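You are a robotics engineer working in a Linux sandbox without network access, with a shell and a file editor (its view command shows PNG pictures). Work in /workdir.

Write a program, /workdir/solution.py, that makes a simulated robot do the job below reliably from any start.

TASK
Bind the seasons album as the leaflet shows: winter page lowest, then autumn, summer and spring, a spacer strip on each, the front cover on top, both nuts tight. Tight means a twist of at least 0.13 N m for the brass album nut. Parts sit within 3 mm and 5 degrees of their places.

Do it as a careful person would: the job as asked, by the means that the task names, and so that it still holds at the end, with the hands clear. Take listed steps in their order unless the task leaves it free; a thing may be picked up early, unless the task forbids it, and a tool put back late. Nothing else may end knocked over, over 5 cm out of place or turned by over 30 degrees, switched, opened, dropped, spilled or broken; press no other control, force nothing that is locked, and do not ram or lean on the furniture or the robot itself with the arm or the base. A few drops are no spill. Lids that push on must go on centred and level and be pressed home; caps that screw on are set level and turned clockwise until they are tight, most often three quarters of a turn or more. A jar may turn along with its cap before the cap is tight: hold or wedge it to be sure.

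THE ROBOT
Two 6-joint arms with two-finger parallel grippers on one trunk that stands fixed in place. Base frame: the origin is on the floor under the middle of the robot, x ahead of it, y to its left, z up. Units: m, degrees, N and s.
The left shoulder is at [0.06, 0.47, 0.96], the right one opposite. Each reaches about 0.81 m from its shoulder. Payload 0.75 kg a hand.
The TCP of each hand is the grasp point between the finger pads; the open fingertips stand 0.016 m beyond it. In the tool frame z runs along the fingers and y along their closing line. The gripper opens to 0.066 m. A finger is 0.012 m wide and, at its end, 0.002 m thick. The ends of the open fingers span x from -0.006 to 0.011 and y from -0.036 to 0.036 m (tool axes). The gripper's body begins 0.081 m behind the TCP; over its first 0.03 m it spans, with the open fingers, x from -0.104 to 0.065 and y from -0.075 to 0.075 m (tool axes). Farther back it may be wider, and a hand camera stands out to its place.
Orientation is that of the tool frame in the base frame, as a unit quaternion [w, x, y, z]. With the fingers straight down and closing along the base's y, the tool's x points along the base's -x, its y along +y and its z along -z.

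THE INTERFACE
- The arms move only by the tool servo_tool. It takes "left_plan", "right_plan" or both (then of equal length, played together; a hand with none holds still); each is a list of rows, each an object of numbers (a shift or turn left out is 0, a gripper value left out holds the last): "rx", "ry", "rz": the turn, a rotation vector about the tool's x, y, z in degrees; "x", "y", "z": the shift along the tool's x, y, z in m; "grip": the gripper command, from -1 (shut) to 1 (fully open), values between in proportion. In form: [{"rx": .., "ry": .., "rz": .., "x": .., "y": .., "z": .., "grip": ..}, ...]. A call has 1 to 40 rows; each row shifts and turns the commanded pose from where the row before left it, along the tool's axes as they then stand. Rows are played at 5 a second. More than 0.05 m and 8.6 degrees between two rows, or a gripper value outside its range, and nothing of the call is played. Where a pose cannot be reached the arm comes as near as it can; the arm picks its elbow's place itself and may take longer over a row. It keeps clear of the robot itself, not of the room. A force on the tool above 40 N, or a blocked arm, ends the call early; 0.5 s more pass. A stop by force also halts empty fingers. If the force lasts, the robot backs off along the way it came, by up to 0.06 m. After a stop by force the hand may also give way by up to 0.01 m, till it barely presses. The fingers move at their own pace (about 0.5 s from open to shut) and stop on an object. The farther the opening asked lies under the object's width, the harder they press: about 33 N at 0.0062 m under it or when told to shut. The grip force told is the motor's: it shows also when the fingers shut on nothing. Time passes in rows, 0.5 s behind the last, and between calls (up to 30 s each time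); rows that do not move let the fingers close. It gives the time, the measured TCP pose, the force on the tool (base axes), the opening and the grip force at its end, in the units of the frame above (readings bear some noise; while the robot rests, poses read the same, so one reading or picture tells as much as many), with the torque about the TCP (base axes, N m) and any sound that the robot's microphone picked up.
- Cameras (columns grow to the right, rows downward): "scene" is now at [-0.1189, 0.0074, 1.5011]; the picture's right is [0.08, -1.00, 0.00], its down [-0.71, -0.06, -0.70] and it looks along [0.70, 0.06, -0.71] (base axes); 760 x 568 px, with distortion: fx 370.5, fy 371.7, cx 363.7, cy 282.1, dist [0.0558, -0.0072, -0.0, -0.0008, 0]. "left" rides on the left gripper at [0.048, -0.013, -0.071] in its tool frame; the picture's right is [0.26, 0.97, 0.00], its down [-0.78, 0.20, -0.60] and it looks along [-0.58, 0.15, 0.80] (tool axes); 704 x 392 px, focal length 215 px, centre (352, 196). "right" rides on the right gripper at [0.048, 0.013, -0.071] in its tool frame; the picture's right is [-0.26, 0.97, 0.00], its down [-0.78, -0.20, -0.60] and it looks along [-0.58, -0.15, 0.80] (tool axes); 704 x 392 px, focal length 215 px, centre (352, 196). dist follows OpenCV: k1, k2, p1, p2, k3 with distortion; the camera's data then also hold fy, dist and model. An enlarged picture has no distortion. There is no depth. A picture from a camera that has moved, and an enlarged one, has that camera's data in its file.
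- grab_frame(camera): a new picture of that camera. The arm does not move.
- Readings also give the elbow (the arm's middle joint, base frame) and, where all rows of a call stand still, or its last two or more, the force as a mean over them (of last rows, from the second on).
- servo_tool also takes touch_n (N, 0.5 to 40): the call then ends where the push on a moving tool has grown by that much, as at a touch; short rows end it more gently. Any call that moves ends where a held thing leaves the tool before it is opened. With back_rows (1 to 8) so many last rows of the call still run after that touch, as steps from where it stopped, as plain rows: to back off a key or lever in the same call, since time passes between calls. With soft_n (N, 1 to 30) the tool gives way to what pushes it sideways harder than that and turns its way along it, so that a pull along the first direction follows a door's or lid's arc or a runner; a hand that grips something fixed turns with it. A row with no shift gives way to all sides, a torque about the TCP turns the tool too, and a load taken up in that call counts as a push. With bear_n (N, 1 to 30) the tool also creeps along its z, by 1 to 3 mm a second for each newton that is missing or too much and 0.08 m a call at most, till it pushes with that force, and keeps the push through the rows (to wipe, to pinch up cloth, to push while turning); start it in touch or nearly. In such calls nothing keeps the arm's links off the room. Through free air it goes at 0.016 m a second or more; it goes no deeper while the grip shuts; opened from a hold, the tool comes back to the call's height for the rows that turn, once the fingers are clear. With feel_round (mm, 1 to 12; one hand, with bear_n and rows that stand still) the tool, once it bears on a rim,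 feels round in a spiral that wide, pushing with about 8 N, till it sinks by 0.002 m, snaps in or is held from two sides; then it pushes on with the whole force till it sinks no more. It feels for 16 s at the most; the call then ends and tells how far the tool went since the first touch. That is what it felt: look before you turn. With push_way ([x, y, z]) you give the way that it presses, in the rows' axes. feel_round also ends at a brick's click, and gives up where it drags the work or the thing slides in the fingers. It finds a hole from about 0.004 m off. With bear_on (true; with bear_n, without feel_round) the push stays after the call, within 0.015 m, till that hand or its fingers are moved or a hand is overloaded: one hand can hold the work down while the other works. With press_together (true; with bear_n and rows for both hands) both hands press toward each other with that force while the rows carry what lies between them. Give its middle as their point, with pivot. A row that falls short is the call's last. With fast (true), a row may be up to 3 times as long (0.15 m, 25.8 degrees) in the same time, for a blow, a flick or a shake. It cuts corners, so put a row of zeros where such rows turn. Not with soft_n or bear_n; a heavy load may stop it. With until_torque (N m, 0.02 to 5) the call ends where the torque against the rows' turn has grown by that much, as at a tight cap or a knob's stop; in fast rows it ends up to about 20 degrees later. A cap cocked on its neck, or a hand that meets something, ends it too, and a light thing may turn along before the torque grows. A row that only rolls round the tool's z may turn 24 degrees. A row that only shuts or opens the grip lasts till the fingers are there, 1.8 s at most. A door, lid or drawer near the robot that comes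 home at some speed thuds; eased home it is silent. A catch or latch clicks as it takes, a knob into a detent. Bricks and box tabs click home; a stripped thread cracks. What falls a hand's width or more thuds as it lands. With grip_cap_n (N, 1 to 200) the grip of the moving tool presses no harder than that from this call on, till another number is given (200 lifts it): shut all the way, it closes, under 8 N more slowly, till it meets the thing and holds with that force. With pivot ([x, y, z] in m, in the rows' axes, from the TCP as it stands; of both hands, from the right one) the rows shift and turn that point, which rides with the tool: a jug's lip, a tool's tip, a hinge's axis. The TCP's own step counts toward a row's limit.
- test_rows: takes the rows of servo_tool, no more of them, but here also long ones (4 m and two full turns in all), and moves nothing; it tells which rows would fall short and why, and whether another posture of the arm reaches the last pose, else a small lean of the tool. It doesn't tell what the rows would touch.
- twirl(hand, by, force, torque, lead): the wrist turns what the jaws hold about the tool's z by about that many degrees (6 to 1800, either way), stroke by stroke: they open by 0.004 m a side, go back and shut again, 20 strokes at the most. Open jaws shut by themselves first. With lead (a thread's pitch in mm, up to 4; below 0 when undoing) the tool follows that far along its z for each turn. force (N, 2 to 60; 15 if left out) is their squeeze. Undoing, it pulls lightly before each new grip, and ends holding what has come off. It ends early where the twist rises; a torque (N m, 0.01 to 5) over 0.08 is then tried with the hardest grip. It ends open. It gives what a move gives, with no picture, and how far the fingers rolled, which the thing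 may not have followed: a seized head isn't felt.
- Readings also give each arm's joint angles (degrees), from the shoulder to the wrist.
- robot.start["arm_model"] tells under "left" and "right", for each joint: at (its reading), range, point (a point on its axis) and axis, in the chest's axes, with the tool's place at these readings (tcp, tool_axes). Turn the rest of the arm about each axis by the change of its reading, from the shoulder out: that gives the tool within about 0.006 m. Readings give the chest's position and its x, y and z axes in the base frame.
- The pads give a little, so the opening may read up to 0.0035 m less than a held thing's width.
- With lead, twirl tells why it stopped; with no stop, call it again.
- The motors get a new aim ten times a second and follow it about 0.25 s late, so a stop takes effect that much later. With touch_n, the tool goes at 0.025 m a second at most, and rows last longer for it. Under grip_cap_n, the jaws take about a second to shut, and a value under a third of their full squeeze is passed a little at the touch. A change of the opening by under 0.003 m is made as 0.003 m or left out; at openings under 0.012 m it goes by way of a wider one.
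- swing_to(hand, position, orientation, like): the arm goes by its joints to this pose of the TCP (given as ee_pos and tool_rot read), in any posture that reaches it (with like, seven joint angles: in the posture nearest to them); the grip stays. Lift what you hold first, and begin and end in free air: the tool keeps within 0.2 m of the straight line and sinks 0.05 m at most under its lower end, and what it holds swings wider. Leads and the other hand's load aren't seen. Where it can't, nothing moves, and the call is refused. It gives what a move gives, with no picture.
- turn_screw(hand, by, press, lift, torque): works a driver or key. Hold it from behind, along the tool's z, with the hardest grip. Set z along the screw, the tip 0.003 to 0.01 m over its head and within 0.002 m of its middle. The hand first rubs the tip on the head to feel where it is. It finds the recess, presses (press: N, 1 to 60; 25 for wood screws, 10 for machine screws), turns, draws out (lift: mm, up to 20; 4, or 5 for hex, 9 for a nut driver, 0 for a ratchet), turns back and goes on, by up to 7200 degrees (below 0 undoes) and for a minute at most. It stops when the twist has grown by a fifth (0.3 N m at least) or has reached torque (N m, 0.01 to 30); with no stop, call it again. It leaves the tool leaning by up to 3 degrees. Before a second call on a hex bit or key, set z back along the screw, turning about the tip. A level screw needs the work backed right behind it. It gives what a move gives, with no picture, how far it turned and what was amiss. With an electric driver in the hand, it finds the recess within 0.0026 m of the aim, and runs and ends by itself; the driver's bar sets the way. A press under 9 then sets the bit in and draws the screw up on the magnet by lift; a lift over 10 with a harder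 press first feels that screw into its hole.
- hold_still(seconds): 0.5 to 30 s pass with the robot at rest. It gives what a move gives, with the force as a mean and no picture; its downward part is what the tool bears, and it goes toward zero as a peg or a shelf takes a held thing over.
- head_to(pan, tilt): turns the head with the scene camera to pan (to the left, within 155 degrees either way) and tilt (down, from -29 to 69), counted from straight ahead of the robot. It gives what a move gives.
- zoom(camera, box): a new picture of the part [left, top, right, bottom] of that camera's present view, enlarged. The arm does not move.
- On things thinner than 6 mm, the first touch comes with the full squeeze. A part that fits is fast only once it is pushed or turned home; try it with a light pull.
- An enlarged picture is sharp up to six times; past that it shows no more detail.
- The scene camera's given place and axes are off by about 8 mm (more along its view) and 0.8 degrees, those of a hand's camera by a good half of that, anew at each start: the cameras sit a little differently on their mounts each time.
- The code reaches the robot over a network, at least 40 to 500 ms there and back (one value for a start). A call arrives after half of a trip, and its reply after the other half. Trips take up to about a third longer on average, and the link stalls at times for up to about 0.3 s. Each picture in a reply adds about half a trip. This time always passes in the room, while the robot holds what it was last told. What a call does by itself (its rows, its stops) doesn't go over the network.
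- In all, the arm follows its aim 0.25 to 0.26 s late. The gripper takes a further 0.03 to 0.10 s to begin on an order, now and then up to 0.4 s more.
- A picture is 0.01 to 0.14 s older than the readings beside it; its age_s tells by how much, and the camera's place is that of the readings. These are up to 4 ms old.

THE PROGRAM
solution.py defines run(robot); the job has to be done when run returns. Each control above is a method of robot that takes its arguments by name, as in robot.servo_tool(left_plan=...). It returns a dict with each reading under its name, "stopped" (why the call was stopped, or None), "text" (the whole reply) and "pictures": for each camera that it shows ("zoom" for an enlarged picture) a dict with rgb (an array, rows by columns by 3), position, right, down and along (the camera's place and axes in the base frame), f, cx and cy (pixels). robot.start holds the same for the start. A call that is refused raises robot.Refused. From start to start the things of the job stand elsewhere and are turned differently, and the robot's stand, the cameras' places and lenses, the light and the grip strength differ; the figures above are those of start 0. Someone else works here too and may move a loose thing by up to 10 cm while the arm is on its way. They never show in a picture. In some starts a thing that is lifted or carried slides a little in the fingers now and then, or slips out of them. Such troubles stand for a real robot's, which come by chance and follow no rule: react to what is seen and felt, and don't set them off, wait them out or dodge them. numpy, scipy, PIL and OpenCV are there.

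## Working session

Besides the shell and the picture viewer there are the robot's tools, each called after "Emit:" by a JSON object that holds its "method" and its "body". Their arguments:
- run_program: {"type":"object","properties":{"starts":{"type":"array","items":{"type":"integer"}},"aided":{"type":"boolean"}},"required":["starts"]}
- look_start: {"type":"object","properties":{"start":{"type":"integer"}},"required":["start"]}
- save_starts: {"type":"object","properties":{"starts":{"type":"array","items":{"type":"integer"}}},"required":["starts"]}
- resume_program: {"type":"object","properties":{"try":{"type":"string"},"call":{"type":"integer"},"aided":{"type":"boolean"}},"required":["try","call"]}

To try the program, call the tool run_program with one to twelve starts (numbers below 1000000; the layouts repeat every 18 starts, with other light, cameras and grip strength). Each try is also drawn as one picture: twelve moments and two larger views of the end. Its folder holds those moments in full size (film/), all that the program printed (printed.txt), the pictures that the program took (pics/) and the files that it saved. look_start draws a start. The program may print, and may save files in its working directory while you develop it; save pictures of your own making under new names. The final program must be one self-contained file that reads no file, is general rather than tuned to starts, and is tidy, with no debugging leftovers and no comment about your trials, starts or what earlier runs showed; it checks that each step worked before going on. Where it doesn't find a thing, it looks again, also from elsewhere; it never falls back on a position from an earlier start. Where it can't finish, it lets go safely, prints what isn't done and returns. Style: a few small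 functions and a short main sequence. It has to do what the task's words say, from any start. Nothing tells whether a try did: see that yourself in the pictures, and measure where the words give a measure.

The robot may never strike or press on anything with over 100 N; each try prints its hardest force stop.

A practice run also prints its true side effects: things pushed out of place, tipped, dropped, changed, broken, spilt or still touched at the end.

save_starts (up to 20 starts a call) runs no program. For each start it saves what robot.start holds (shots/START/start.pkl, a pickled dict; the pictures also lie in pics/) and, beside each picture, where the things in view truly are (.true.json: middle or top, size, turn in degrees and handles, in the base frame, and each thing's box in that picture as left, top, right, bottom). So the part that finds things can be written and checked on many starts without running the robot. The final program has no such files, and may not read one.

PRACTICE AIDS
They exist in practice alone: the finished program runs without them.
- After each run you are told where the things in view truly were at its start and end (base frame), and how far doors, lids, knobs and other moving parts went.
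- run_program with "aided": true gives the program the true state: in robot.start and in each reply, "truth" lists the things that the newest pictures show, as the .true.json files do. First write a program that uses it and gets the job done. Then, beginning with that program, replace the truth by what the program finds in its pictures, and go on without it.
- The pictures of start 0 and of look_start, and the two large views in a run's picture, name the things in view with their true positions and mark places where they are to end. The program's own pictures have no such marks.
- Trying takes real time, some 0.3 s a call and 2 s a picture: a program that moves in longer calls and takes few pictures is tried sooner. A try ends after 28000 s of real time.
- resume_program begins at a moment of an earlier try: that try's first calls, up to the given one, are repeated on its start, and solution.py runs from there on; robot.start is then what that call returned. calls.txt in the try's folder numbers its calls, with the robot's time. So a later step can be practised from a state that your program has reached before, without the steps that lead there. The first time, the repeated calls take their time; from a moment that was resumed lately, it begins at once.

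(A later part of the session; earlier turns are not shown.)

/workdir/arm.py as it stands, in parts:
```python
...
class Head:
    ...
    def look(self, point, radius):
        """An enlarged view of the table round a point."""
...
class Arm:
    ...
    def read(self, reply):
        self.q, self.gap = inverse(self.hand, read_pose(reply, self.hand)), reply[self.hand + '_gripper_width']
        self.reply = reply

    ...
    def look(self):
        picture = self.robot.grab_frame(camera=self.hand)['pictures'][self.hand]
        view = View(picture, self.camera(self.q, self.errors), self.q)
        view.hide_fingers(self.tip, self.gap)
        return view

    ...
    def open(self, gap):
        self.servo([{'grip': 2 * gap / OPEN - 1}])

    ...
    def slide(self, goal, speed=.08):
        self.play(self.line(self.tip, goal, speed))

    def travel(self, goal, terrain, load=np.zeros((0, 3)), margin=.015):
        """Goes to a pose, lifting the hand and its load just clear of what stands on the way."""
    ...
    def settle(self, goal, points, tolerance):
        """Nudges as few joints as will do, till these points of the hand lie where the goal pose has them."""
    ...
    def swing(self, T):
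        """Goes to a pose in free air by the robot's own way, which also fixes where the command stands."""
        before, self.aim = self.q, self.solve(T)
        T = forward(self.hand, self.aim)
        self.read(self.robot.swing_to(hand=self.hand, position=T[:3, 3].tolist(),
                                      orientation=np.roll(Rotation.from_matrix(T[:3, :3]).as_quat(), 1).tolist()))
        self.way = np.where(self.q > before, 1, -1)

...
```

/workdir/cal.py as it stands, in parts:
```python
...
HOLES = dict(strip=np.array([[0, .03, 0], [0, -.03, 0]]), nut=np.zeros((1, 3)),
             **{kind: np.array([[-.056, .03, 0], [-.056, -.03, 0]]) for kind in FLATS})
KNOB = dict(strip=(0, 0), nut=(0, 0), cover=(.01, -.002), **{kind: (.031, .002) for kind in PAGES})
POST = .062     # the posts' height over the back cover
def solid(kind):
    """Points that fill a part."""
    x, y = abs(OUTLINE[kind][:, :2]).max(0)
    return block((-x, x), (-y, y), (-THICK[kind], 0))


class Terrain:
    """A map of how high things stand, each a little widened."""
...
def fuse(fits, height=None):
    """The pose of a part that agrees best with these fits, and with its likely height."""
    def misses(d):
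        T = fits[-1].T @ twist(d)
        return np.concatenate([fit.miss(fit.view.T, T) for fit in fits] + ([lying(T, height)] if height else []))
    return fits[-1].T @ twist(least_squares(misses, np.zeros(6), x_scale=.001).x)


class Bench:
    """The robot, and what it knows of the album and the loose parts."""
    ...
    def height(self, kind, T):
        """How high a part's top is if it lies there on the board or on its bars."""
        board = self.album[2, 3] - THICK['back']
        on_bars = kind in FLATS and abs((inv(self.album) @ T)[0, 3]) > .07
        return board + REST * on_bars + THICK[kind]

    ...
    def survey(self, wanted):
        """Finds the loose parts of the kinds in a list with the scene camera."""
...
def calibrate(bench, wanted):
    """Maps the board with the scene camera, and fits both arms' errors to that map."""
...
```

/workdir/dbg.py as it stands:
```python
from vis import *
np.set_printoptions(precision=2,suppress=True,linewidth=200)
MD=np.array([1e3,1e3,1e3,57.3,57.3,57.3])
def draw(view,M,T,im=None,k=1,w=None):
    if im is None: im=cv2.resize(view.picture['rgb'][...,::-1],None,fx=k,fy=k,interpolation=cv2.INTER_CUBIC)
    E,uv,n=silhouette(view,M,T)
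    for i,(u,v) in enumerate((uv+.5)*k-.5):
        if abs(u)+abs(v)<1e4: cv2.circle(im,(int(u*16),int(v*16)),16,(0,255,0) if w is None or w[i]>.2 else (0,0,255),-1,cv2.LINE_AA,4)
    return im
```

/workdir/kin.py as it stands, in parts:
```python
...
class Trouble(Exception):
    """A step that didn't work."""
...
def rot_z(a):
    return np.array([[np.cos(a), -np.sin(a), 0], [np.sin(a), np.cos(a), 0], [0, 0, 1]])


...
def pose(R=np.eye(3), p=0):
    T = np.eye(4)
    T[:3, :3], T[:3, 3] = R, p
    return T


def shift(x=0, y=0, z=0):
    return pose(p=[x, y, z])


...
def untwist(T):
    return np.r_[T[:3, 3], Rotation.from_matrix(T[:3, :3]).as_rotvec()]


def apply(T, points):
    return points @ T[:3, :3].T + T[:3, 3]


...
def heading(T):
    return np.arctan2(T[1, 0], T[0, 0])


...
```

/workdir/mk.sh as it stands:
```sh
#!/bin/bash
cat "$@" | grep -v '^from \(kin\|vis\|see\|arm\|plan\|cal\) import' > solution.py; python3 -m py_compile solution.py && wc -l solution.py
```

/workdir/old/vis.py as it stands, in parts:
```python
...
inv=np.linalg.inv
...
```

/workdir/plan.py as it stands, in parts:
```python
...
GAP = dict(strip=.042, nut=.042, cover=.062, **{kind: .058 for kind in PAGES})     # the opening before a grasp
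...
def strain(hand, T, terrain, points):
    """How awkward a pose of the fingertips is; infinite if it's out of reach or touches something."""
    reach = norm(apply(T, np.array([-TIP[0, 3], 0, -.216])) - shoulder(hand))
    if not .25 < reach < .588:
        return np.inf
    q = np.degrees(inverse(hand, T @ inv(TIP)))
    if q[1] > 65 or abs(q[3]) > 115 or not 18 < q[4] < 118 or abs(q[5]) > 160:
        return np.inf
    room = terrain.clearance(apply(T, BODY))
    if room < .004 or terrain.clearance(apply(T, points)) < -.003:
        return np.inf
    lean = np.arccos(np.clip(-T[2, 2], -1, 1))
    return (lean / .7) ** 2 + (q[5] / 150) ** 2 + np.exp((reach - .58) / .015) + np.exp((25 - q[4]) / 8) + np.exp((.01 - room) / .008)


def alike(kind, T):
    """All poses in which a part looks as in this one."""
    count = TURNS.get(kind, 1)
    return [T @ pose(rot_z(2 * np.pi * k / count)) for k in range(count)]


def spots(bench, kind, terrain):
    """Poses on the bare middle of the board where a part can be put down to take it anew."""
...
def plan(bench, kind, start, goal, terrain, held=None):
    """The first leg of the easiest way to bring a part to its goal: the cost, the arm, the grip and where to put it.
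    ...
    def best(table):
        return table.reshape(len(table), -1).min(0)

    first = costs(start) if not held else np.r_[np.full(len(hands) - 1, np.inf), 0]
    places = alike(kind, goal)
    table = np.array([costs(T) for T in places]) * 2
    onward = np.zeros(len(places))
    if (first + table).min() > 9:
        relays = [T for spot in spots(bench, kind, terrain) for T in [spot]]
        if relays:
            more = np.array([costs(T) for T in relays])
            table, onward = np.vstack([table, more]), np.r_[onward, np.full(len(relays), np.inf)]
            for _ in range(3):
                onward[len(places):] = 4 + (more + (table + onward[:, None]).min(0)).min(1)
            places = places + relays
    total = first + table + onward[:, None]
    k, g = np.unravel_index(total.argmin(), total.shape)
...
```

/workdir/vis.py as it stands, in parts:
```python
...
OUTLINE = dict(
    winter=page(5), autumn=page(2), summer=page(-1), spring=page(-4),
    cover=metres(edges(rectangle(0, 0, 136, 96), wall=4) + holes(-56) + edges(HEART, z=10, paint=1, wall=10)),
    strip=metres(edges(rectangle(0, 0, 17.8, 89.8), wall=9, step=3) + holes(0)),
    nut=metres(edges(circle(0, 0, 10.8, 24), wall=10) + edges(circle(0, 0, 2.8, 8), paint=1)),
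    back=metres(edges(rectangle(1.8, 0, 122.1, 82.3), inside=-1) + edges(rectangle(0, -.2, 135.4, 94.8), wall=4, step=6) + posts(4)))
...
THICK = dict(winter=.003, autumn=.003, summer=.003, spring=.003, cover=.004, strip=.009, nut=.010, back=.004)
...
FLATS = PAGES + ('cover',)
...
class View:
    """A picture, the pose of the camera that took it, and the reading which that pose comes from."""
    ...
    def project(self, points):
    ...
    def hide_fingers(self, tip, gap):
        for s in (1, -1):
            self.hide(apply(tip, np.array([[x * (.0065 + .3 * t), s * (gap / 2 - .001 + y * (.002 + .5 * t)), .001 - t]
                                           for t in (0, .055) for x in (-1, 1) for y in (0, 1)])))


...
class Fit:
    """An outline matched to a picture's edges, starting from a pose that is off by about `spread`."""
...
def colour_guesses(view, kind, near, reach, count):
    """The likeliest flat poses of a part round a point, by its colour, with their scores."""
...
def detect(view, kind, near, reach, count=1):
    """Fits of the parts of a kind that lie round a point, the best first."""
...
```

```bash
cd /workdir && python3 - <<'E'
s=open('plan.py').read()
s=s.replace("if q[1] > 65 or","if q[1] > 68.5 or")
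s=s.replace("return (lean / .7) ** 2 + (q[5] / 150) ** 2 + np.exp((reach - .58) / .015) + np.exp((25 - q[4]) / 8) + np.exp((.01 - room) / .008)",
"margins = np.array([(.58 - reach) / .015, (68 - q[1]) / 1.5, (q[4] - 25) / 8, (room - .01) / .008])\n    return (lean / .7) ** 2 + (q[5] / 150) ** 2 + np.exp(-margins).sum()")
s=s.replace("relays = [T for spot in spots(bench, kind, terrain) for T in [spot]]","relays = spots(bench, kind, terrain)")
open('plan.py','w').write(s)
E
cat > dev.py <<'E'
import pickle, time
LOG = []
np.set_printoptions(precision=2, suppress=True, linewidth=200)
MD = np.array([1e3, 1e3, 1e3, 57.3, 57.3, 57.3])
def log(*a):
    LOG.append(pickle.dumps(a))
def say(arm, *a):
    print(f"{arm.reply.get('t', 0):6.1f}", arm.hand[0], *a, flush=True)
def dump():
    pickle.dump(LOG, open('log.pkl', 'wb'))
def state(bench):
    return dict(album=bench.album, head=bench.head.errors, bound=bench.bound, arms=[(a.errors, a.mount, a.extra, a.aim, a.way) for a in bench.arms])
E
cat > job.py <<'E'
from plan import *
# ---------------------------------------------------------------- the steps

ORDER = ['winter', 'strip', 'autumn', 'strip', 'summer', 'strip', 'spring', 'strip', 'cover', 'nut', 'nut']
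HERE = np.zeros((1, 3))


def seats(album):
    """Where each part belongs."""
    tops = np.cumsum([THICK[kind] for kind in ORDER[:-1]])
    return ([album @ shift(-.056 * (kind == 'strip'), 0, z) for kind, z in zip(ORDER[:-2], tops)]
            + [album @ shift(*hole[:2], tops[-1]) for hole in HOLES['cover']])


def nearest(kind, T, other):
    """Of the poses in which a part looks as in T, the one turned least from another."""
    if kind == 'nut':
        return T @ pose(rot_z(heading(inv(T) @ other)))
    return max(alike(kind, T), key=lambda T: T[:3, 0] @ other[:3, 0])


def pick(bench, arm, kind, seen, grip, terrain):
    arm.open(GAP[kind])
    arm.travel(shift(z=.05) @ seen.T @ grip, terrain)
    view = arm.look()
    fits = detect(view, kind, seen.T[:3, 3], .012)
    log('hover', kind, view.picture, view.T, arm.tip, arm.gap, seen.T)
    if not fits:
        raise Trouble(f'the {kind} is no longer where it was')
    T = nearest(kind, fuse([seen, fits[0]], bench.height(kind, seen.T)), seen.T)
    say(arm, 'hover', kind, f'{fits[0].match:.2f} {fits[0].seen:.2f}', untwist(inv(seen.T) @ nearest(kind, fits[0].T, seen.T)) * MD, untwist(inv(seen.T) @ T) * MD)
    for z, tolerance in (.014, .0012), (0, .0008):
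        arm.slide(shift(z=z) @ T @ grip)
        arm.settle(shift(z=z) @ T @ grip, HERE, tolerance)
    held = inv(arm.tip) @ T
    say(arm, 'at grasp', untwist(inv(T) @ arm.tip @ inv(grip)) * MD)
    arm.open(0)
    say(arm, 'gap', arm.gap, arm.reply[arm.hand + '_gripper_force'])
    held = measure(arm, kind, held)
    arm.slide(shift(z=.02) @ arm.tip)
    return measure(arm, kind, held)


def measure(arm, kind, held):
    """The pose of a held part in the frame of the fingertips."""
    view, knob = arm.look(), shift(*KNOB[kind])
    starts = [arm.tip @ held @ knob @ pose(rot_z(a)) @ inv(knob) for a in np.radians([0, 6, -6, 12, -12] if kind in FLATS else [0])]
    fit = max((Fit(view, OUTLINE[kind], T, 12, (.003, .003, .002, .03, .03, .06)) for T in starts), key=lambda f: f.match)
    new = inv(arm.tip) @ fit.T
    log('held', kind, view.picture, view.T, arm.tip, arm.gap, held, new)
    say(arm, 'held', f'{fit.match:.2f} {fit.seen:.2f}', untwist(inv(held) @ new) * MD)
    return new


def let_go(arm, kind):
    arm.open(arm.gap + .012)
    arm.slide(shift(z=.025) @ arm.tip)


def put_down(arm, kind, held, goal, terrain):
    arm.travel(shift(z=.01) @ goal @ inv(held), terrain, apply(held, solid(kind)))
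    arm.slide(shift(z=-.001) @ goal @ inv(held), .04)
    say(arm, 'put', untwist(inv(goal) @ arm.tip @ held) * MD)
    let_go(arm, kind)


def thread(bench, arm, kind, held, goal, terrain):
    rise = bench.album[2, 3] + POST + THICK[kind] - goal[2, 3]
    arm.travel(shift(z=rise + .012) @ goal @ inv(held), terrain, apply(held, solid(kind)), .01)
    held = measure(arm, kind, held)
    seat, holes = goal @ inv(held), apply(held, HOLES[kind])
    arm.slide(shift(z=rise + .003) @ seat)
    arm.settle(shift(z=rise + .003) @ seat, holes, .0005)
    say(arm, 'over', (apply(arm.tip, holes) - apply(shift(z=rise) @ seat, holes)).ravel() * 1e3)
    view = bench.head.look(apply(bench.album, np.array([0, 0, .05])), .1)
    log('scene', kind, view.picture, view.T, arm.tip, arm.gap, held)
    arm.slide(shift(z=rise - .008) @ seat, .02)
    say(arm, 'in', (apply(arm.tip, holes) - apply(shift(z=rise - .008) @ seat, holes)).ravel() * 1e3)
    measure(arm, kind, held)
    arm.slide(shift(z=-.0005) @ seat, .04)
    say(arm, 'down', (apply(arm.tip, holes) - apply(seat, holes)).ravel() * 1e3)
    measure(arm, kind, held)
    let_go(arm, kind)


def transfer(bench, kind, goal):
    """Moves a loose part one leg toward its goal; tells if that was the last."""
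    choices = [(plan(bench, kind, fit.T, goal, bench.terrain(fit)), fit) for k, fit in bench.loose if k == kind]
    if not choices:
        raise Trouble(f'no {kind} is to be seen')
    (cost, arm, grip, place, last), seen = min(choices, key=lambda c: c[0][0])
    say(arm, 'plan', kind, cost, last, seen.T[:3, 3] * 1e3, heading(seen.T) * 57.3, heading(place) * 57.3, 'lean', np.degrees(np.arctan2(-grip[2, 0], -grip[2, 2])))
    terrain = bench.terrain(seen)
    held = pick(bench, arm, kind, seen, grip, bench.terrain())
    if last:
        thread(bench, arm, kind, held, place, terrain)
    else:
        put_down(arm, kind, held, place, terrain)
    arm.travel(arm.rest, Terrain(bench.album, bench.bound + [(kind, place)]), margin=.03)
    arm.swing(arm.rest)
    return last


def run(robot):
    bench = Bench(robot)
    try:
        calibrate(bench, ORDER)
        log('state', state(bench))
        print('album', bench.album[:3, 3] * 1e3, heading(bench.album) * 57.3)
        for k, (kind, goal) in enumerate(list(zip(ORDER, seats(bench.album)))[:3]):
            for _ in range(3):
                bench.survey(ORDER[k:])
                if transfer(bench, kind, goal):
                    break
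            view = bench.head.look(apply(bench.album, np.array([0, 0, .03])), .1)
            fit = Fit(view, OUTLINE[kind], goal, 10)
            print('seated', kind, fit.match, untwist(inv(goal) @ fit.T) * MD)
            bench.bound.append((kind, goal))
    finally:
        dump()
E
./mk.sh kin.py dev.py vis.py arm.py cal.py plan.py job.py; OMP_NUM_THREADS=1 python3 p1.py 0 4 | cut -c1-400
```

```text
921 solution.py
0 [0.606 0.05 ] 2s win: L10(30>-60)c15 L46(-105>-15) | str: R20(0>0)c10 L35(0>0) | aut: L20(0>-90)c14 L46(-105>-15) | str: R20(0>0)c10 L35(0>0) | sum: L41(-45>-45)c8 | str: R28(0>0)c10 L35(0>0) | spr: R50(60>60)c11 | str: R35(0>0)c11 L35(0>0) | cov: L10(7>-90)c10 L35(41>-49) | nut: R-14(2>-165)c10 L35(-90>-30) | nut: R20(75>75)c7 L20(-45>-30)
4 [ 0.556 -0.05 ] 2s win: L10(30>-60)c7 R20(-30>60) | str: R10(0>90)c14 L46(-90>0) | aut: L20(-15>-105)c8 R20(-30>60) | str: R10(0>90)c13 L46(-90>0) | sum: L10(15>-75)c7 R20(-30>60) | str: R10(0>90)c12 L46(-90>0) | spr: R20(60>60)c3 | str: R10(0>90)c12 L46(-90>0) | cov: R35(49>49)c5 | nut: R41(90>30)c7 | nut: R28(-61>45)c3
```

Emit:
{"method": "run_program", "body": {"starts": [7]}}

```text
start 7: the program crashed; ended at 71 s after 55 calls; force stops 0; side effects: none; picture: runs/010_start7/film.png
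truly, at the start (base frame, m): winter page middle [0.344, 0.385, 0.763], turned -90.0 degrees; spacer strip middle [0.456, -0.085, 0.753], turned -90.0 degrees; autumn page middle [0.456, 0.22, 0.763], turned -90.0 degrees; spacer strip middle [0.456, -0.131, 0.753], turned -94.0 degrees; summer page middle [0.456, 0.385, 0.763], turned -90.0 degrees; spacer strip middle [0.456, -0.195, 0.753], turned -90.0 degrees; spring page middle [0.344, -0.12, 0.763], turned -90.0 degrees; spacer strip middle [0.456, -0.25, 0.753], turned -90.0 degrees; album front cover middle [0.344, 0.22, 0.764], turned -90.0 degrees; brass album nut middle [0.354, -0.24, 0.754], turned -90.0 degrees; brass album nut middle [0.354, -0.3, 0.754], turned -90.0 degrees; album board middle [0.396, 0.05, 0.748], turned -90.0 degrees; album back cover middle [0.456, 0.05, 0.782], turned -90.0 degrees; word stamp middle [0.57, -0.18, 0.777], turned -90.0 degrees; album leaflet middle [0.624, 0.11, 0.876], turned -90.0 degrees; craft mat middle [0.62, 0.07, 0.741], turned -90.0 degrees
truly, at the end (base frame, m): winter page middle [0.344, 0.385, 0.763], turned -90.0 degrees; spacer strip middle [0.456, -0.085, 0.753], turned -90.0 degrees; autumn page middle [0.456, 0.22, 0.763], turned -90.0 degrees; spacer strip middle [0.456, -0.131, 0.753], turned -94.0 degrees; summer page middle [0.456, 0.385, 0.763], turned -90.0 degrees; spacer strip middle [0.456, -0.195, 0.753], turned -90.0 degrees; spring page middle [0.344, -0.12, 0.763], turned -90.0 degrees; spacer strip middle [0.456, -0.25, 0.753], turned -90.0 degrees; album front cover middle [0.344, 0.22, 0.764], turned -90.0 degrees; brass album nut middle [0.354, -0.24, 0.754], turned -90.0 degrees; brass album nut middle [0.354, -0.3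, 0.754], turned -90.0 degrees; ink pad middle [0.62, 0.47, 0.748], turned -90.0 degrees; album board middle [0.396, 0.05, 0.748], turned -90.0 degrees; album back cover middle [0.456, 0.05, 0.782], turned -90.0 degrees; half-made scrapbook page middle [0.39, -0.645, 0.74], its own corners [[0.306, -0.58, 0.74], [0.324, -0.729, 0.74], [0.473, -0.71, 0.74], [0.455, -0.562, 0.74]], 100% lying open; chipboard tag middle [0.544, -0.42, 0.8], turned -90.0 degrees
album [451.28  50.69 749.97] -89.84936044718786
  31.0 l plan winter 2.416899875353945 True [338.17 385.35 756.95] -89.77933529504169 -89.84936044718786 lean 9.999999999999996
Traceback (most recent call last):
  File "solution.py", line 914, in run
    if transfer(bench, kind, goal):
       ~~~~~~~~^^^^^^^^^^^^^^^^^^^
  File "solution.py", line 895, in transfer
    held = pick(bench, arm, kind, seen, grip, bench.terrain())
  File "solution.py", line 830, in pick
    raise Trouble(f'the {kind} is no longer where it was')
<run_path>.Trouble: the winter is no longer where it was
```

```bash
cd /workdir && cat > lg.py <<'E'
import pickle,sys,glob
from job import *
from dbg import draw,MD
def load(d): return [pickle.loads(b) for b in pickle.load(open(glob.glob(f'runs/{d}*/log.pkl')[0],'rb'))]
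E
cat > q1.py <<'E'
from lg import *
L=load('010')
for e in L:
    if e[0]=='state':
        for a in e[1]['arms']: print(np.degrees(a[0][:12]),a[0][12:15]*1e3,a[0][15:]*MD)
        print(e[1]['head']*MD)
    if e[0]=='play': print(e[1],len(e[2]),np.degrees(e[4]-e[2][-1]),e[5])
    if e[0]=='hover':
        _,kind,pic,T,tip,gap,S=e;v=View(pic,T);v.hide_fingers(tip,gap);print(gap)
        print(list(round(float(s),2) for s,_ in colour_guesses(v,kind,S[:3,3],.012,3)))
        f=Fit(v,OUTLINE[kind],S);print(f.match,f.seen,untwist(inv(S)@f.T)*MD)
        im=draw(v,OUTLINE[kind],S,None,2);im[cv2.resize(np.isnan(v.lab[...,0]).astype('u1'),None,fx=2,fy=2)>0]//=2;cv2.imwrite('v/a.png',im[:560])
E
python3 q1.py
```

```text
[-0.85  0.41  0.54  3.01  0.55  2.53 -0.   -0.01  0.02  0.53  0.39  0.02] [ 0.11 -1.59  1.14] [ 0.81 -0.16 -0.2  -0.03  0.02  0.05]
[ 0.45  0.33  0.3  -1.38  1.13 -1.26  0.   -0.   -0.13  0.21  0.51 -0.04] [ 0.3   1.49 -0.84] [ 0.7   0.25  0.25  0.26  0.15 -0.03]
[-1.72  7.78  2.16 -0.09  0.18  0.  ]
left 15 [-0.05  0.07 -0.15 -0.04 -0.15 -0.38] [-1  1  1 -1 -1  1]
0.0581
[0.3, 0.0, 0.0]
0.8250800050082605 0.5344129554655871 [ 0.17 -0.31  0.14  0.1   0.12  0.24]
```

View /workdir/v/a.png

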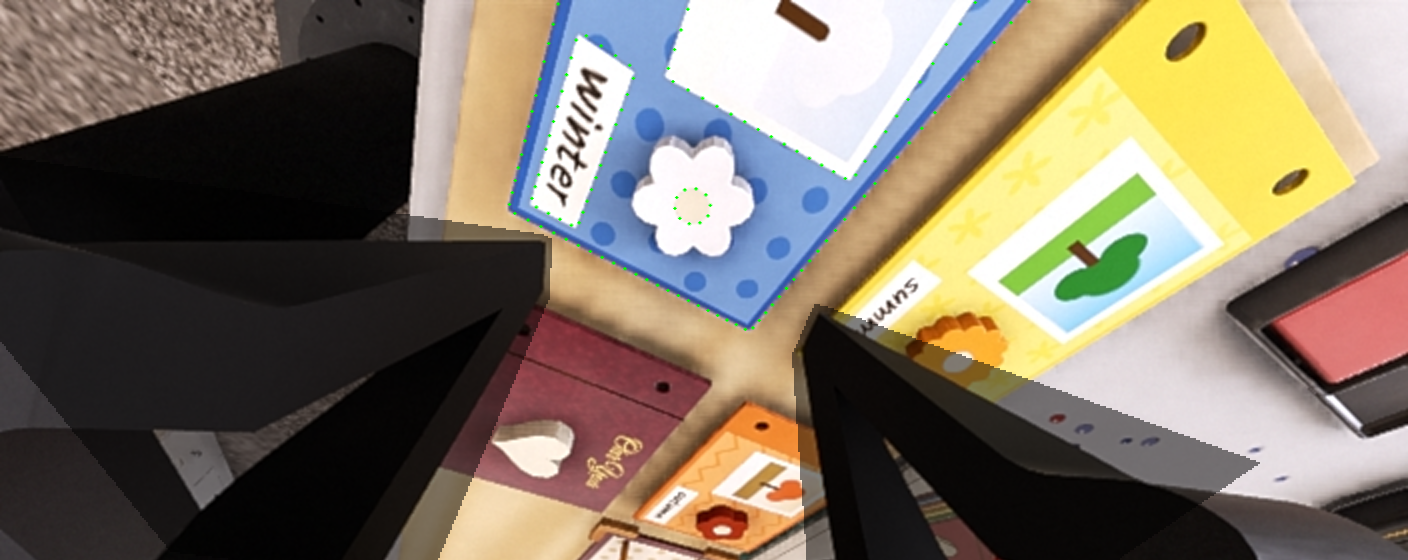

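```bash
cd /workdir && python3 - <<'E'
s=open('job.py').read()
s=s.replace("""    fits = detect(view, kind, seen.T[:3, 3], .012)
""","""    fits = [Fit(view, OUTLINE[kind], seen.T, 8, (.003, .003, .003, .04, .04, .04))]
""").replace("    if not fits:\n","    if fits[0].match < .3:\n")
open('job.py','w').write(s)
E
./mk.sh kin.py dev.py vis.py arm.py cal.py plan.py job.py
```

```text
921 solution.py
```

Emit:
{"method": "run_program", "body": {"starts": [7,10]}}

```text
start 7: the program crashed; ended at 191 s after 134 calls; force stops 1, the hardest at 46 N; side effects: none; picture: runs/011_start7/film.png
truly, at the start (base frame, m): winter page middle [0.344, 0.385, 0.763], turned -90.0 degrees; spacer strip middle [0.456, -0.085, 0.753], turned -90.0 degrees; autumn page middle [0.456, 0.22, 0.763], turned -90.0 degrees; spacer strip middle [0.456, -0.131, 0.753], turned -94.0 degrees; summer page middle [0.456, 0.385, 0.763], turned -90.0 degrees; spacer strip middle [0.456, -0.195, 0.753], turned -90.0 degrees; spring page middle [0.344, -0.12, 0.763], turned -90.0 degrees; spacer strip middle [0.456, -0.25, 0.753], turned -90.0 degrees; album front cover middle [0.344, 0.22, 0.764], turned -90.0 degrees; brass album nut middle [0.354, -0.24, 0.754], turned -90.0 degrees; brass album nut middle [0.354, -0.3, 0.754], turned -90.0 degrees; album board middle [0.396, 0.05, 0.748], turned -90.0 degrees; album back cover middle [0.456, 0.05, 0.782], turned -90.0 degrees; word stamp middle [0.57, -0.18, 0.777], turned -90.0 degrees; album leaflet middle [0.624, 0.11, 0.876], turned -90.0 degrees; craft mat middle [0.62, 0.07, 0.741], turned -90.0 degrees
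truly, at the end (base frame, m): winter page middle [0.46, 0.041, 0.781], turned -90.0 degrees; spacer strip middle [0.456, -0.085, 0.753], turned -90.0 degrees; autumn page middle [0.456, 0.22, 0.763], turned -90.0 degrees; spacer strip middle [0.388, 0.01, 0.753], turned 4.0 degrees; summer page middle [0.456, 0.385, 0.763], turned -90.0 degrees; spacer strip middle [0.456, -0.195, 0.753], turned -90.0 degrees; spring page middle [0.344, -0.12, 0.763], turned -90.0 degrees; spacer strip middle [0.456, -0.25, 0.753], turned -90.0 degrees; album front cover middle [0.344, 0.22, 0.764], turned -90.0 degrees; brass album nut middle [0.354, -0.24, 0.754], turned -90.0 degrees; brass album nut middle [0.354, -0.3, 0.754], turned -90.0 degrees; album back cover middle [0.457, 0.051, 0.783], turned -90.0 degrees; album board middle [0.396, 0.05, 0.748], turned -90.0 degrees; album leaflet middle [0.624, 0.11, 0.876], turned -90.0 degrees; craft mat middle [0.62, 0.07, 0.741], turned -90.0 degrees; card offcut middle [0.65, -0.115, 0.741], turned -168.0 degrees
winter 0.08636154031023231 [ -0.31 -13.9   14.63   1.02   1.42   0.45]
  54.2 r plan strip 5.035378531985386 False [ 450.49 -130.47  755.82] -93.78686233995683 0.0848459347664456 lean 9.999999999999996
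 118.2 r hover strip 0.72 1.00 [ 0.19  0.17 -0.22 -0.15 -0.13  0.14] [ 0.11  0.08 -0.04 -0.01 -0.    0.11]
 124.0 r at grasp [-0.01  0.42 -0.29 -0.05  0.08  0.12]
 125.1 r gap 0.0167 33.3
 125.1 r held 0.67 0.54 [-0.14 -0.08 -0.08 -0.06  0.5  -0.15]
 127.2 r held 0.66 0.55 [-0.02  0.04 -0.13  0.02  0.    0.16]
 135.2 r put [-0.53  0.18 -0.09  0.14  0.    0.08]
 107.9 l plan strip 0.6049527987203629 True [309.82  20.31 755.81] 0.17061248308113186 90.09147546011401 lean 7.016709298534876e-15
 154.8 l hover strip 0.67 1.00 [ 0.37 -0.37  0.9  -0.26 -0.04 -0.24] [ 0.23 -0.31  0.02 -0.02  0.   -0.17]
 166.3 l at grasp [-0.36 -0.3  -0.08 -0.1   0.29  0.09]
 167.4 l gap 0.0 23.1
 167.4 l held 0.01 0.45 [-1.16  1.35 -0.22 -0.11 -0.   -1.69]
 169.4 l held 0.02 0.45 [-0.68  0.24  0.85  0.38 -0.02  1.69]
 174.9 l held 0.10 0.45 [-0.31 -0.13 -2.21 -1.12  0.02 -1.66]
 184.4 l over [-0.48  0.4   3.54 -0.48  0.18  2.83]
 186.7 l in [ 0.97 -1.92  3.37  0.97 -2.    3.75]
 186.7 l held 0.10 0.45 [ 0.09 -0.77 -0.91 -0.31 -0.2  -2.3 ]
 189.7 l down [ 5.21  1.14 26.47  5.21  1.37 27.02]
 189.7 l held 0.16 0.42 [-3.85  2.73 -0.09  0.1   0.01 -1.28]
Traceback (most recent call last):
  File "solution.py", line 914, in run
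    if transfer(bench, kind, goal):
       ~~~~~~~~^^^^^^^^^^^^^^^^^^^
  File "solution.py", line 897, in transfer
    thread(bench, arm, kind, held, place, terrain)
    ~~~~~~^^^^^^^^^^^^^^^^^^^^^^^^^^^^^^^^^^^^^^^^
  File "solution.py", line 884, in thread
    let_go(arm, kind)
    ~~~~~~^^^^^^^^^^^
  File "solution.py", line 857, in let_go
    arm.open(arm.gap + .012)
    ~~~~~~~~^^^^^^^^^^^^^^^^
  File "solution.py", line 455, in open
    self.servo([{'grip': 2 * gap / OPEN - 1}])
    ~~~~~~~~~~^^^^^^^^^^^^^^^^^^^^^^^^^^^^^^^^
  File "solution.py", line 452, in servo
    raise Trouble(f"the {self.hand} arm was stopped: {self.reply['stopped']}")
<run_path>.Trouble: the left arm was stopped: stopped in row 1 (left hand): the force on the tool passed its limit at 46 N (the readings are from after the stop); the commanded pose is now the measured one

start 10: the program crashed; ended at 185 s after 143 calls; force stops 0; side effects: album winter is still touched; picture: runs/011_start10/film.png
truly, at the start (base frame, m): winter page middle [0.294, 0.285, 0.763], turned -90.0 degrees; spacer strip middle [0.406, -0.185, 0.753], turned -90.0 degrees; autumn page middle [0.406, 0.12, 0.763], turned -90.0 degrees; spacer strip middle [0.406, -0.24, 0.753], turned -90.0 degrees; summer page middle [0.406, 0.285, 0.763], turned -90.0 degrees; spacer strip middle [0.406, -0.295, 0.753], turned -90.0 degrees; spring page middle [0.294, -0.22, 0.763], turned -90.0 degrees; spacer strip middle [0.406, -0.35, 0.753], turned -90.0 degrees; album front cover middle [0.294, 0.12, 0.764], turned -90.0 degrees; brass album nut middle [0.304, -0.34, 0.754], turned -90.0 degrees; brass album nut middle [0.304, -0.4, 0.754], turned -90.0 degrees; album board middle [0.346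, -0.05, 0.748], turned -90.0 degrees; album back cover middle [0.406, -0.05, 0.782], turned -90.0 degrees; album leaflet middle [0.574, 0.01, 0.876], turned -90.0 degrees; word stamp middle [0.52, -0.28, 0.777], turned -90.0 degrees; craft mat middle [0.57, -0.03, 0.741], turned -90.0 degrees
truly, at the end (base frame, m): winter page middle [0.407, -0.024, 0.812], turned -90.0 degrees; spacer strip middle [0.407, 0.034, 0.812], turned -90.0 degrees; autumn page middle [0.406, 0.12, 0.763], turned -90.0 degrees; spacer strip middle [0.406, -0.24, 0.753], turned -90.0 degrees; summer page middle [0.406, 0.285, 0.763], turned -90.0 degrees; spacer strip middle [0.406, -0.295, 0.753], turned -90.0 degrees; spring page middle [0.294, -0.22, 0.763], turned -90.0 degrees; spacer strip middle [0.406, -0.35, 0.753], turned -90.0 degrees; album front cover middle [0.294, 0.12, 0.764], turned -90.0 degrees; brass album nut middle [0.304, -0.34, 0.754], turned -90.0 degrees; brass album nut middle [0.304, -0.4, 0.754], turned -90.0 degrees; album back cover middle [0.407, -0.029, 0.809], turned -90.0 degrees; album board middle [0.346, -0.05, 0.748], turned -90.0 degrees; album leaflet middle [0.574, 0.01, 0.876], turned -90.0 degrees; craft mat middle [0.57, -0.03, 0.741], turned -90.0 degrees; glitter jar middle [0.37, 0.66, 0.768], turned -80.0 degrees
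1.19  0.4   2.4 ]
 131.6 r in [0.45 0.52 1.66 0.45 0.68 1.61]
 131.6 r held 0.68 0.47 [-0.22  0.26  1.07  1.59  1.92 -0.24]
 134.6 r down [ 3.77  4.82 27.55  3.78  4.76 26.6 ]
 134.6 r held 0.21 0.47 [-1.22 -0.96  2.77  1.78  1.44  2.7 ]
seated winter 0.17574586279693105 [ -2.97 -23.52  30.42   0.79   1.     0.09]
 144.5 r plan strip 1.8855903964271845 True [ 406.33 -186.39  756.61] 89.63647759722515 89.66857750906814 lean 9.999999999999996
 152.5 r hover strip 0.76 1.00 [-0.13 -0.31 -0.19 -0.06 -0.6  -0.1 ] [-0.05 -0.19 -0.04  0.   -0.01 -0.07]
 163.0 r at grasp [ 0.66 -0.3  -0.44  0.17 -0.5   0.25]
 164.1 r gap 0.0171 21.1
 164.1 r held 0.67 0.65 [ 0.65  0.33  0.04 -0.23 -0.56  0.04]
 165.9 r held 0.66 0.65 [-0.05 -0.05 -0.2   0.01  0.29 -0.01]
 169.7 r held 0.85 0.65 [ 0.07  0.05  0.08  0.15 -0.57  0.01]
 178.6 r over [-0.01 -1.53  1.52 -0.01 -1.43  1.88]
 180.6 r in [ 0.06 -1.65  7.6   0.06 -1.47  7.85]
 180.6 r held 0.85 0.65 [-0.02  0.05  0.19  0.17 -0.72 -0.07]
 183.7 r down [ 0.94 31.79 50.17  0.79 33.   54.33]
 183.7 r held 0.80 0.64 [-0.07 -0.08  1.63  3.43 -0.93 -1.63]
Traceback (most recent call last):
  File "solution.py", line 914, in run
    if transfer(bench, kind, goal):
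       ~~~~~~~~^^^^^^^^^^^^^^^^^^^
  File "solution.py", line 897, in transfer
    thread(bench, arm, kind, held, place, terrain)
    ~~~~~~^^^^^^^^^^^^^^^^^^^^^^^^^^^^^^^^^^^^^^^^
  File "solution.py", line 884, in thread
    let_go(arm, kind)
    ~~~~~~^^^^^^^^^^^
  File "solution.py", line 858, in let_go
    arm.slide(shift(z=.025) @ arm.tip)
    ~~~~~~~~~^^^^^^^^^^^^^^^^^^^^^^^^^
  File "solution.py", line 487, in slide
    self.play(self.line(self.tip, goal, speed))
    ~~~~~~~~~^^^^^^^^^^^^^^^^^^^^^^^^^^^^^^^^^^
  File "solution.py", line 469, in play
    self.servo(rows[k:k + 40])
    ~~~~~~~~~~^^^^^^^^^^^^^^^^
  File "solution.py", line 449, in servo
    self.read(self.robot.servo_tool(**{self.hand + '_plan': rows}, **options))
              ~~~~~~~~~~~~~~~~~~~~~^^^^^^^^^^^^^^^^^^^^^^^^^^^^^^^^^^^^^^^^^^
Refused: row 1 steps farther than a row can; nothing moved
```

```bash
cd /workdir && head -c 1500 runs/011_start7/printed.txt; echo; head -c 1500 runs/011_start10/printed.txt; cat > q1.py <<'E'
from lg import *
L=load(sys.argv[1]);last=None;n=0
for e in L:
    if e[0]=='play':
        _,h,path,aim,q,way=e
        if last is not None and n<int(sys.argv[2]): print(h[0],'%2d'%len(path),'asked',np.degrees(path[-1]-last[4]),'du',np.degrees(aim-last[3]),'got',np.degrees(q-last[4]),''.join('+' if w>0 else '-' for w in way)) if len(path)<6 else print(h[0],len(path),'err',np.degrees(q-path[-1]),'off',np.degrees(aim-q-lag(h,q,0)),''.join('+' if w>0 else '-' for w in way))
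        last=e;n+=1
    elif e[0]=='settle' and n<int(sys.argv[2]): print('     miss',e[1][:-9]*1e3)
    elif n<int(sys.argv[2]): print(e[0])
E
python3 q1.py 011_start10 26
```

```text
album [450.48  50.17 750.82] -89.92178359058113
  31.0 l plan winter 2.4035683850582155 True [337.83 385.06 757.8 ] -89.86534727204176 -89.92178359058113 lean 9.999999999999996
  69.7 l hover winter 0.83 0.54 [ 0.44 -0.24 -0.22  0.23  0.11  0.11] [ 0.25 -0.18  0.07  0.    0.02  0.05]
  75.7 l at grasp [ 0.32  0.59 -0.65 -0.26  0.2  -0.09]
  77.2 l gap 0.0297 32.9
  77.2 l held 0.74 0.37 [-0.06  0.19 -0.34  0.02  0.27  0.31]
  79.3 l held 0.72 0.37 [-0.03 -0.04  0.07  0.34 -0.22  0.03]
  84.5 l held 0.72 0.37 [ 0.02  0.01 -0.18 -0.15  0.06  0.  ]
  91.9 l over [-0.15 -0.2   3.23 -0.15 -0.14  3.28]
  94.2 l in [ 1.05 -1.72  4.97  1.05 -1.73  4.55]
  94.2 l held 0.73 0.37 [-0.13 -0.03  0.91 -0.15  1.69 -0.01]
  97.4 l down [ 4.26 -7.54 15.02  4.28 -7.41 13.68]
  97.4 l held 0.27 0.37 [ 2.56 -0.24  4.43 -2.46  1.27  0.86]
seated winter 0.08636154031023231 [ -0.31 -13.9   14.63   1.02   1.42   0.45]
  54.2 r plan strip 5.035378531985386 False [ 450.49 -130.47  755.82] -93.78686233995683 0.0848459347664456 lean 9.999999999999996
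 118.2 r hover strip 0.72 1.00 [ 0.19  0.17 -0.22 -0.15 -0.13  0.14] [ 0.11  0.08 -0.04 -0.01 -0.    0.11]
 124.0 r at grasp [-0.01  0.42 -0.29 -0.05  0.08  0.12]
 125.1 r gap 0.0167 33.3
 125.1 r held 0.67 0.54 [-0.14 -0.08 -0.08 -0.06  0.5  -0.15]
 127.2 r held 0.66 0.55 [-0.02  0.04 -0.13  0.02  0.    0.16]
 135.2 r put [-0.53  0.18 -0.09  0.14  0.    0.08]
 107.9 l plan strip 0.6049527987203629 True [309.82  20.31 755.81] 0.17061248308113186 90.09147546
album [407.23 -51.69 751.61] -90.344681541627
  29.0 l plan winter 5.752080029250601 False [296.71 283.62 758.6 ] -90.18849291377346 -90.344681541627 lean 9.999999999999996
  66.9 l hover winter 0.79 0.55 [-0.12  0.07 -0.33  0.17 -0.37 -0.03] [-0.08  0.1  -0.08  0.01 -0.03 -0.05]
  77.5 l at grasp [ 0.25 -1.13 -0.56  0.99  1.12  0.2 ]
  78.6 l gap 0.0308 20.7
  78.6 l held 0.69 0.35 [-1.2  -0.43 -0.58  0.17 -0.12  0.  ]
  80.4 l held 0.71 0.35 [ 0.03  0.   -0.06 -0.13 -0.25 -0.06]
  87.1 l put [-2.6   1.    0.17  0.    0.28  0.08]
  50.3 r plan winter 0.19754308775089346 True [268.79 -48.63 750.6 ] -90.37141885824228 -90.344681541627 lean 7.016709298534876e-15
 107.2 r hover winter 0.78 0.73 [-0.15  0.5  -1.5   0.08 -0.2  -0.12] [ 0.1   0.15 -0.15 -0.02 -0.02 -0.05]
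 113.8 r at grasp [-0.37  0.6  -0.16 -0.05  0.22  0.09]
 115.3 r gap 0.0301 21.2
 115.3 r held 0.70 0.46 [ 0.79 -0.22 -1.38  0.4  -0.3  -0.1 ]
 117.2 r held 0.67 0.47 [ 0.05  0.05  0.14  0.17  0.02 -0.05]
 120.7 r held 0.68 0.47 [-0.05  0.02 -0.01  0.05  0.23 -0.07]
 129.6 r over [-1.19 -0.01  1.84 -1.19  0.4   2.4 ]
 131.6 r in [0.45 0.52 1.66 0.45 0.68 1.61]
 131.6 r held 0.68 0.47 [-0.22  0.26  1.07  1.59  1.92 -0.24]
 134.6 r down [ 3.77  4.82 27.55  3.78  4.76 26.6 ]
 134.6 r held 0.21 0.47 [-1.22 -0.96  2.77  1.78  1.44  2.7 ]
seated winter 0.17574586279693105 [ -2.97 -23.52  30.42   0.79   1.     0.09]
 144.5 r plan strip 1.8855903964271845 True [ 406.33 -186.39  756.61] 89.63647759722515 89.66857750906814 state
hover
l 6 err [ 0.08 -0.15  0.04  0.05  0.1  -0.27] off [ 0.27  0.49  0.74 -0.19 -0.23  0.51] +++--+
     miss [-0.12 -0.48 -0.29]
l  4 asked [-0.08  2.57  0.16 -1.2  -2.6   1.67] du [-0.65  2.56  0.16 -1.2  -2.59  1.67] got [-0.37  2.57  0.43 -1.34 -2.88  1.63] -++--+
     miss [2.   0.53 0.31]
l  2 asked [ 0.    0.    0.    0.58 -0.45 -0.57] du [ 0.   -0.    0.    0.81 -0.45 -1.4 ] got [-0.05  0.   -0.    0.28  0.   -0.39] -+++--
     miss [1.99 0.21 0.35]
l  2 asked [ 0.    0.    0.    0.43 -0.47 -0.35] du [ 0.   -0.    0.    0.43 -0.48 -0.35] got [-0.17 -0.04  0.07  0.44 -0.29 -0.67] -+++--
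     miss [1.72 0.21 0.42]
l  2 asked [ 0.    0.    0.    0.39 -0.4  -0.18] du [-0.11 -0.    0.    0.39 -0.4  -0.18] got [-0.06  0.04 -0.08  0.35 -0.11 -0.45] -+++--
     miss [0.88 0.32 0.45]
l  2 asked [ 0.    0.    0.    0.29 -0.18  0.  ] du [-0.06 -0.    0.    0.29 -0.04  0.  ] got [-0.11 -0.06  0.09  0.15 -0.11 -0.07] -+++--
     miss [1.25 0.32 0.44]
l  2 asked [ 0.    0.    0.    0.36 -0.27 -0.23] du [-0.11 -0.    0.    0.34 -0.2  -0.24] got [-0.27  0.01 -0.11  0.77  0.06 -0.51] -+++--
     miss [1.2  0.4  0.43]
l  2 asked [ 0.    0.    0.    0.39 -0.25 -0.67] du [-0.27 -0.    0.    0.39  0.08 -0.95] got [-0.2  -0.05  0.07  0.58 -0.18 -1.08] -+++--
     miss [1.15 0.19 0.46]
l  2 asked [ 0.    0.    0.    0.29 -0.25 -0.18] du [-0.2  -0.    0.    0.29 -0.19 -0.6 ] got [-0.01  0.01 -0.03  0.01  0.   -0.11] -+++--
held
l  5 asked [-0.13 -3.52 -0.29  1.81  3.39 -2.06] du [-0.14 -4.64 -1.15  1.8   4.66 -2.06] got [-0.2  -3.36 -0.67  2.04  3.98 -1.68] ---++-
held
l 21 err [ 0.34 -0.25  0.72  0.04 -0.78  0.15] off [-0.23  1.06 -0.26 -0.09  0.04  0.4 ] -++--+
l  5 asked [-0.34  1.28 -0.6  -0.1  -0.37  0.01] du [-0.34  1.28 -0.35 -0.1  -0.37  0.01] got [-0.19  0.87  0.01  0.02 -0.3   0.04] -+---+
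l  5 asked [-0.02 -2.13 -0.63  0.01  2.74 -0.18] du [-0.02 -4.55 -0.63  0.29  2.59 -0.82] got [-0.18 -2.   -0.84  0.18  2.47 -0.32] ---++-
l 32 err [-0.05 -0.45 -0.49  0.01 -0.06  0.03] off [ 0.32 -0.25  0.43 -0.12  0.17 -0.15] +-+++-
r 21 err [-0.12  0.14 -0.12 -0.04 -0.48 -0.02] off [ 0.47  0.53 -0.28 -0.14  0.2   0.3 ] ++---+
hover
r 6 err [ 0.39  0.04 -0.28 -0.37  0.26  0.42] off [ 0.08  0.5   0.68  0.55 -0.08 -0.12] ++++-+
     miss [ 1.34 -1.72 -0.32]
r  2 asked [ 0.    0.    0.13 -0.68  0.    0.64] du [ 0.    0.    0.13 -1.37  0.    0.64] got [-0.04  0.13  0.33 -0.57 -0.25  0.18] +++--+
     miss [0.46 0.83 0.61]
r  4 asked [-0.35  1.56  0.08  0.94 -1.87 -0.61] du [-0.82  1.55  0.08  1.74 -1.87 -1.22] got [-0.42  1.39  0.01  1.26 -1.15 -0.58] -+++--
     miss [ 1.1   1.24 -0.63]
r  2 asked [ 0.    0.2   0.   -0.12 -0.62 -0.23] du [ 0.    0.2   0.   -0.6  -0.63 -0.23] got [-0.01  0.2   0.09 -0.47 -0.9   0.05] -++---
     miss [-1.11  0.2   0.16]
r  2 asked [ 0.    0.    0.    0.38  0.   -0.37] du [ 0.   -0.    0.    0.51 -0.   -0.37] got [-0.04 -0.   -0.02  0.35 -0.04 -0.42] -+++--
     miss [-0.65 -0.36  0.11]
held
r  5 asked [-0.09 -2.46 -0.17  0.23  2.5  -0.33] du [-0.09 -3.67 -0.93  0.25  3.02 -0.36] got [-0.19 -2.33 -0.1   0.44  2.47 -0.85] ---++-
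held
r 13 err [ 0.19 -0.14  0.    0.07 -0.22  0.13] off [-0.31  0.73  0.47 -0.   -0.02 -0.17] -+++--
held
r  4 asked [-0.15  0.97  0.24 -0.19 -0.66 -0.12] du [-0.15  0.97  0.24 -0.09 -0.65 -0.12] got [-0.14  1.17  0.33 -0.03 -0.22 -0.14] -++---
     miss [2.17 1.58 1.27 2.16 1.55 1.02]
r  2 asked [ 0.   -0.25  0.   -0.16 -0.54  0.  ] du [ 0.   -1.65  0.   -0.17 -0.55  0.  ] got [ 0.02 -0.25  0.14 -0.24 -0.92  0.1 ] --+---
     miss [-0.65 -0.38  0.13 -0.65 -0.42  0.24]
r  2 asked [ 0.    0.    0.   -0.09  0.   -0.5 ] du [ 0.   -0.    0.   -0.09 -0.   -0.5 ] got [-0.19 -0.01 -0.03  0.01  0.04 -0.7 ] --+---
```

View /workdir/runs/011_start10/film.png

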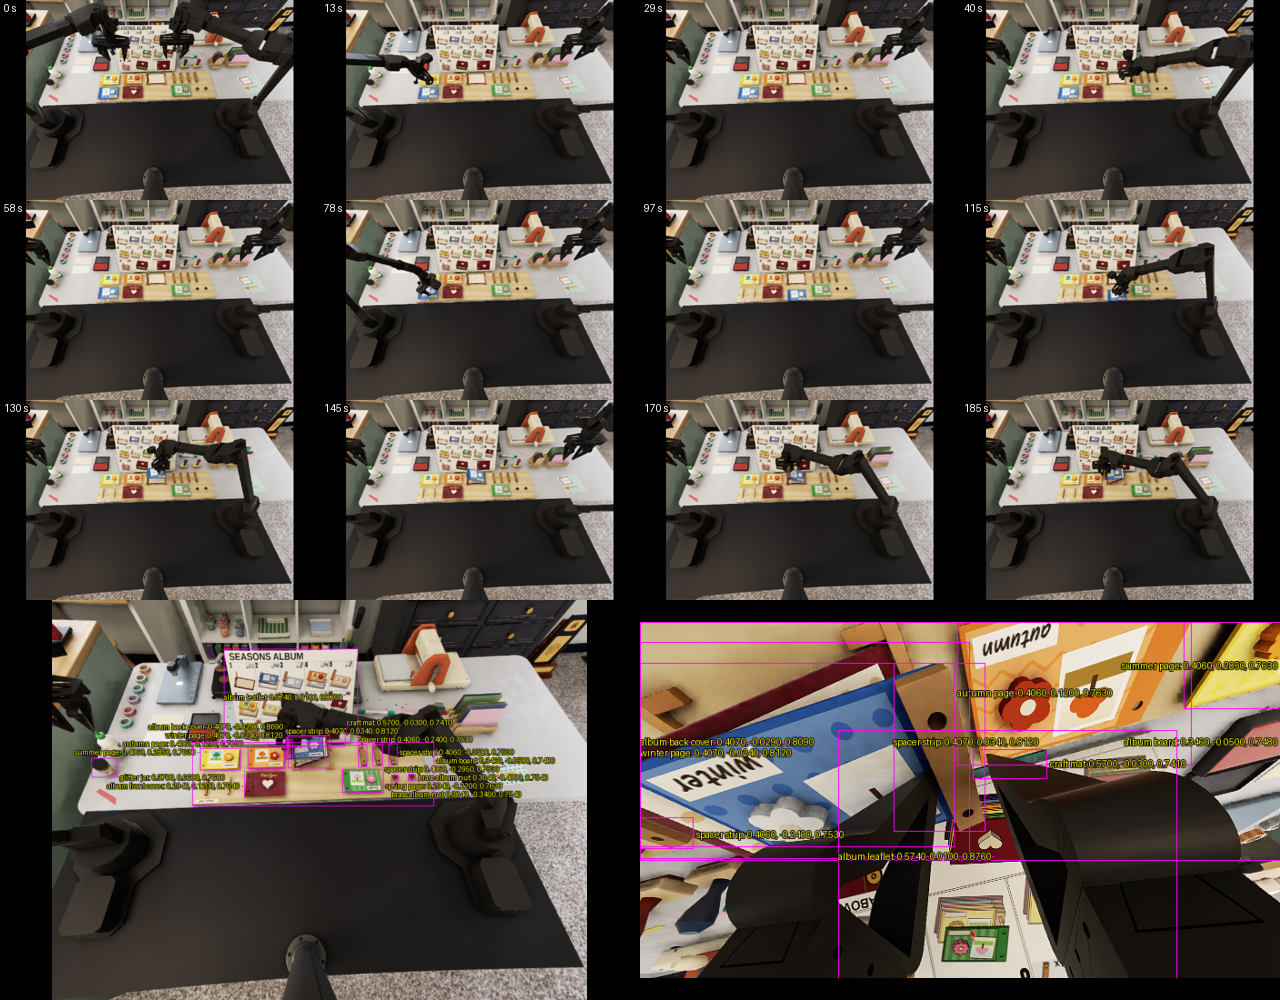

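```bash
cd /workdir && cat > q2.py <<'E'
from lg import *
ims=[]
for d in sys.argv[1:]:
  L=load(d);st=[e for e in L if e[0]=='state'][0][1]
  for e in [e for e in L if e[0]=='scene'][:1]:
    _,kind,pic,T,tip,gap,held=e;v=View(pic,T);P=tip@held
    f=Fit(v,OUTLINE[kind],P,10);print(d,kind,f.match,f.seen,untwist(inv(P)@f.T)*MD,(apply(f.T,HOLES[kind])-apply(P,HOLES[kind])).ravel()*1e3)
    im=draw(v,OUTLINE[kind],P,None,2);im=draw(v,OUTLINE['back'],st['album'],im,2,np.zeros(999))
    c=(v.project(apply(P,np.array([-.03,0,0])))*2).astype(int);ims.append(im[max(0,c[1]-300):,max(0,c[0]-350):][:600,:700])
cv2.imwrite('v/a.png',np.hstack(ims))
E
python3 q2.py 011_start7 011_start10
```

```text
011_start7 winter 0.5533269800074627 1.0 [ 0.06 -1.32  1.21 -0.67  0.01 -0.12] [-1.21 -0.12  0.87 -1.2   0.01  1.58]
011_start10 winter 0.49729695062699214 1.0 [ 0.62 -0.3  -0.17 -0.71  0.07  0.04] [-0.36 -0.59 -0.48 -0.35 -0.64  0.27]
```

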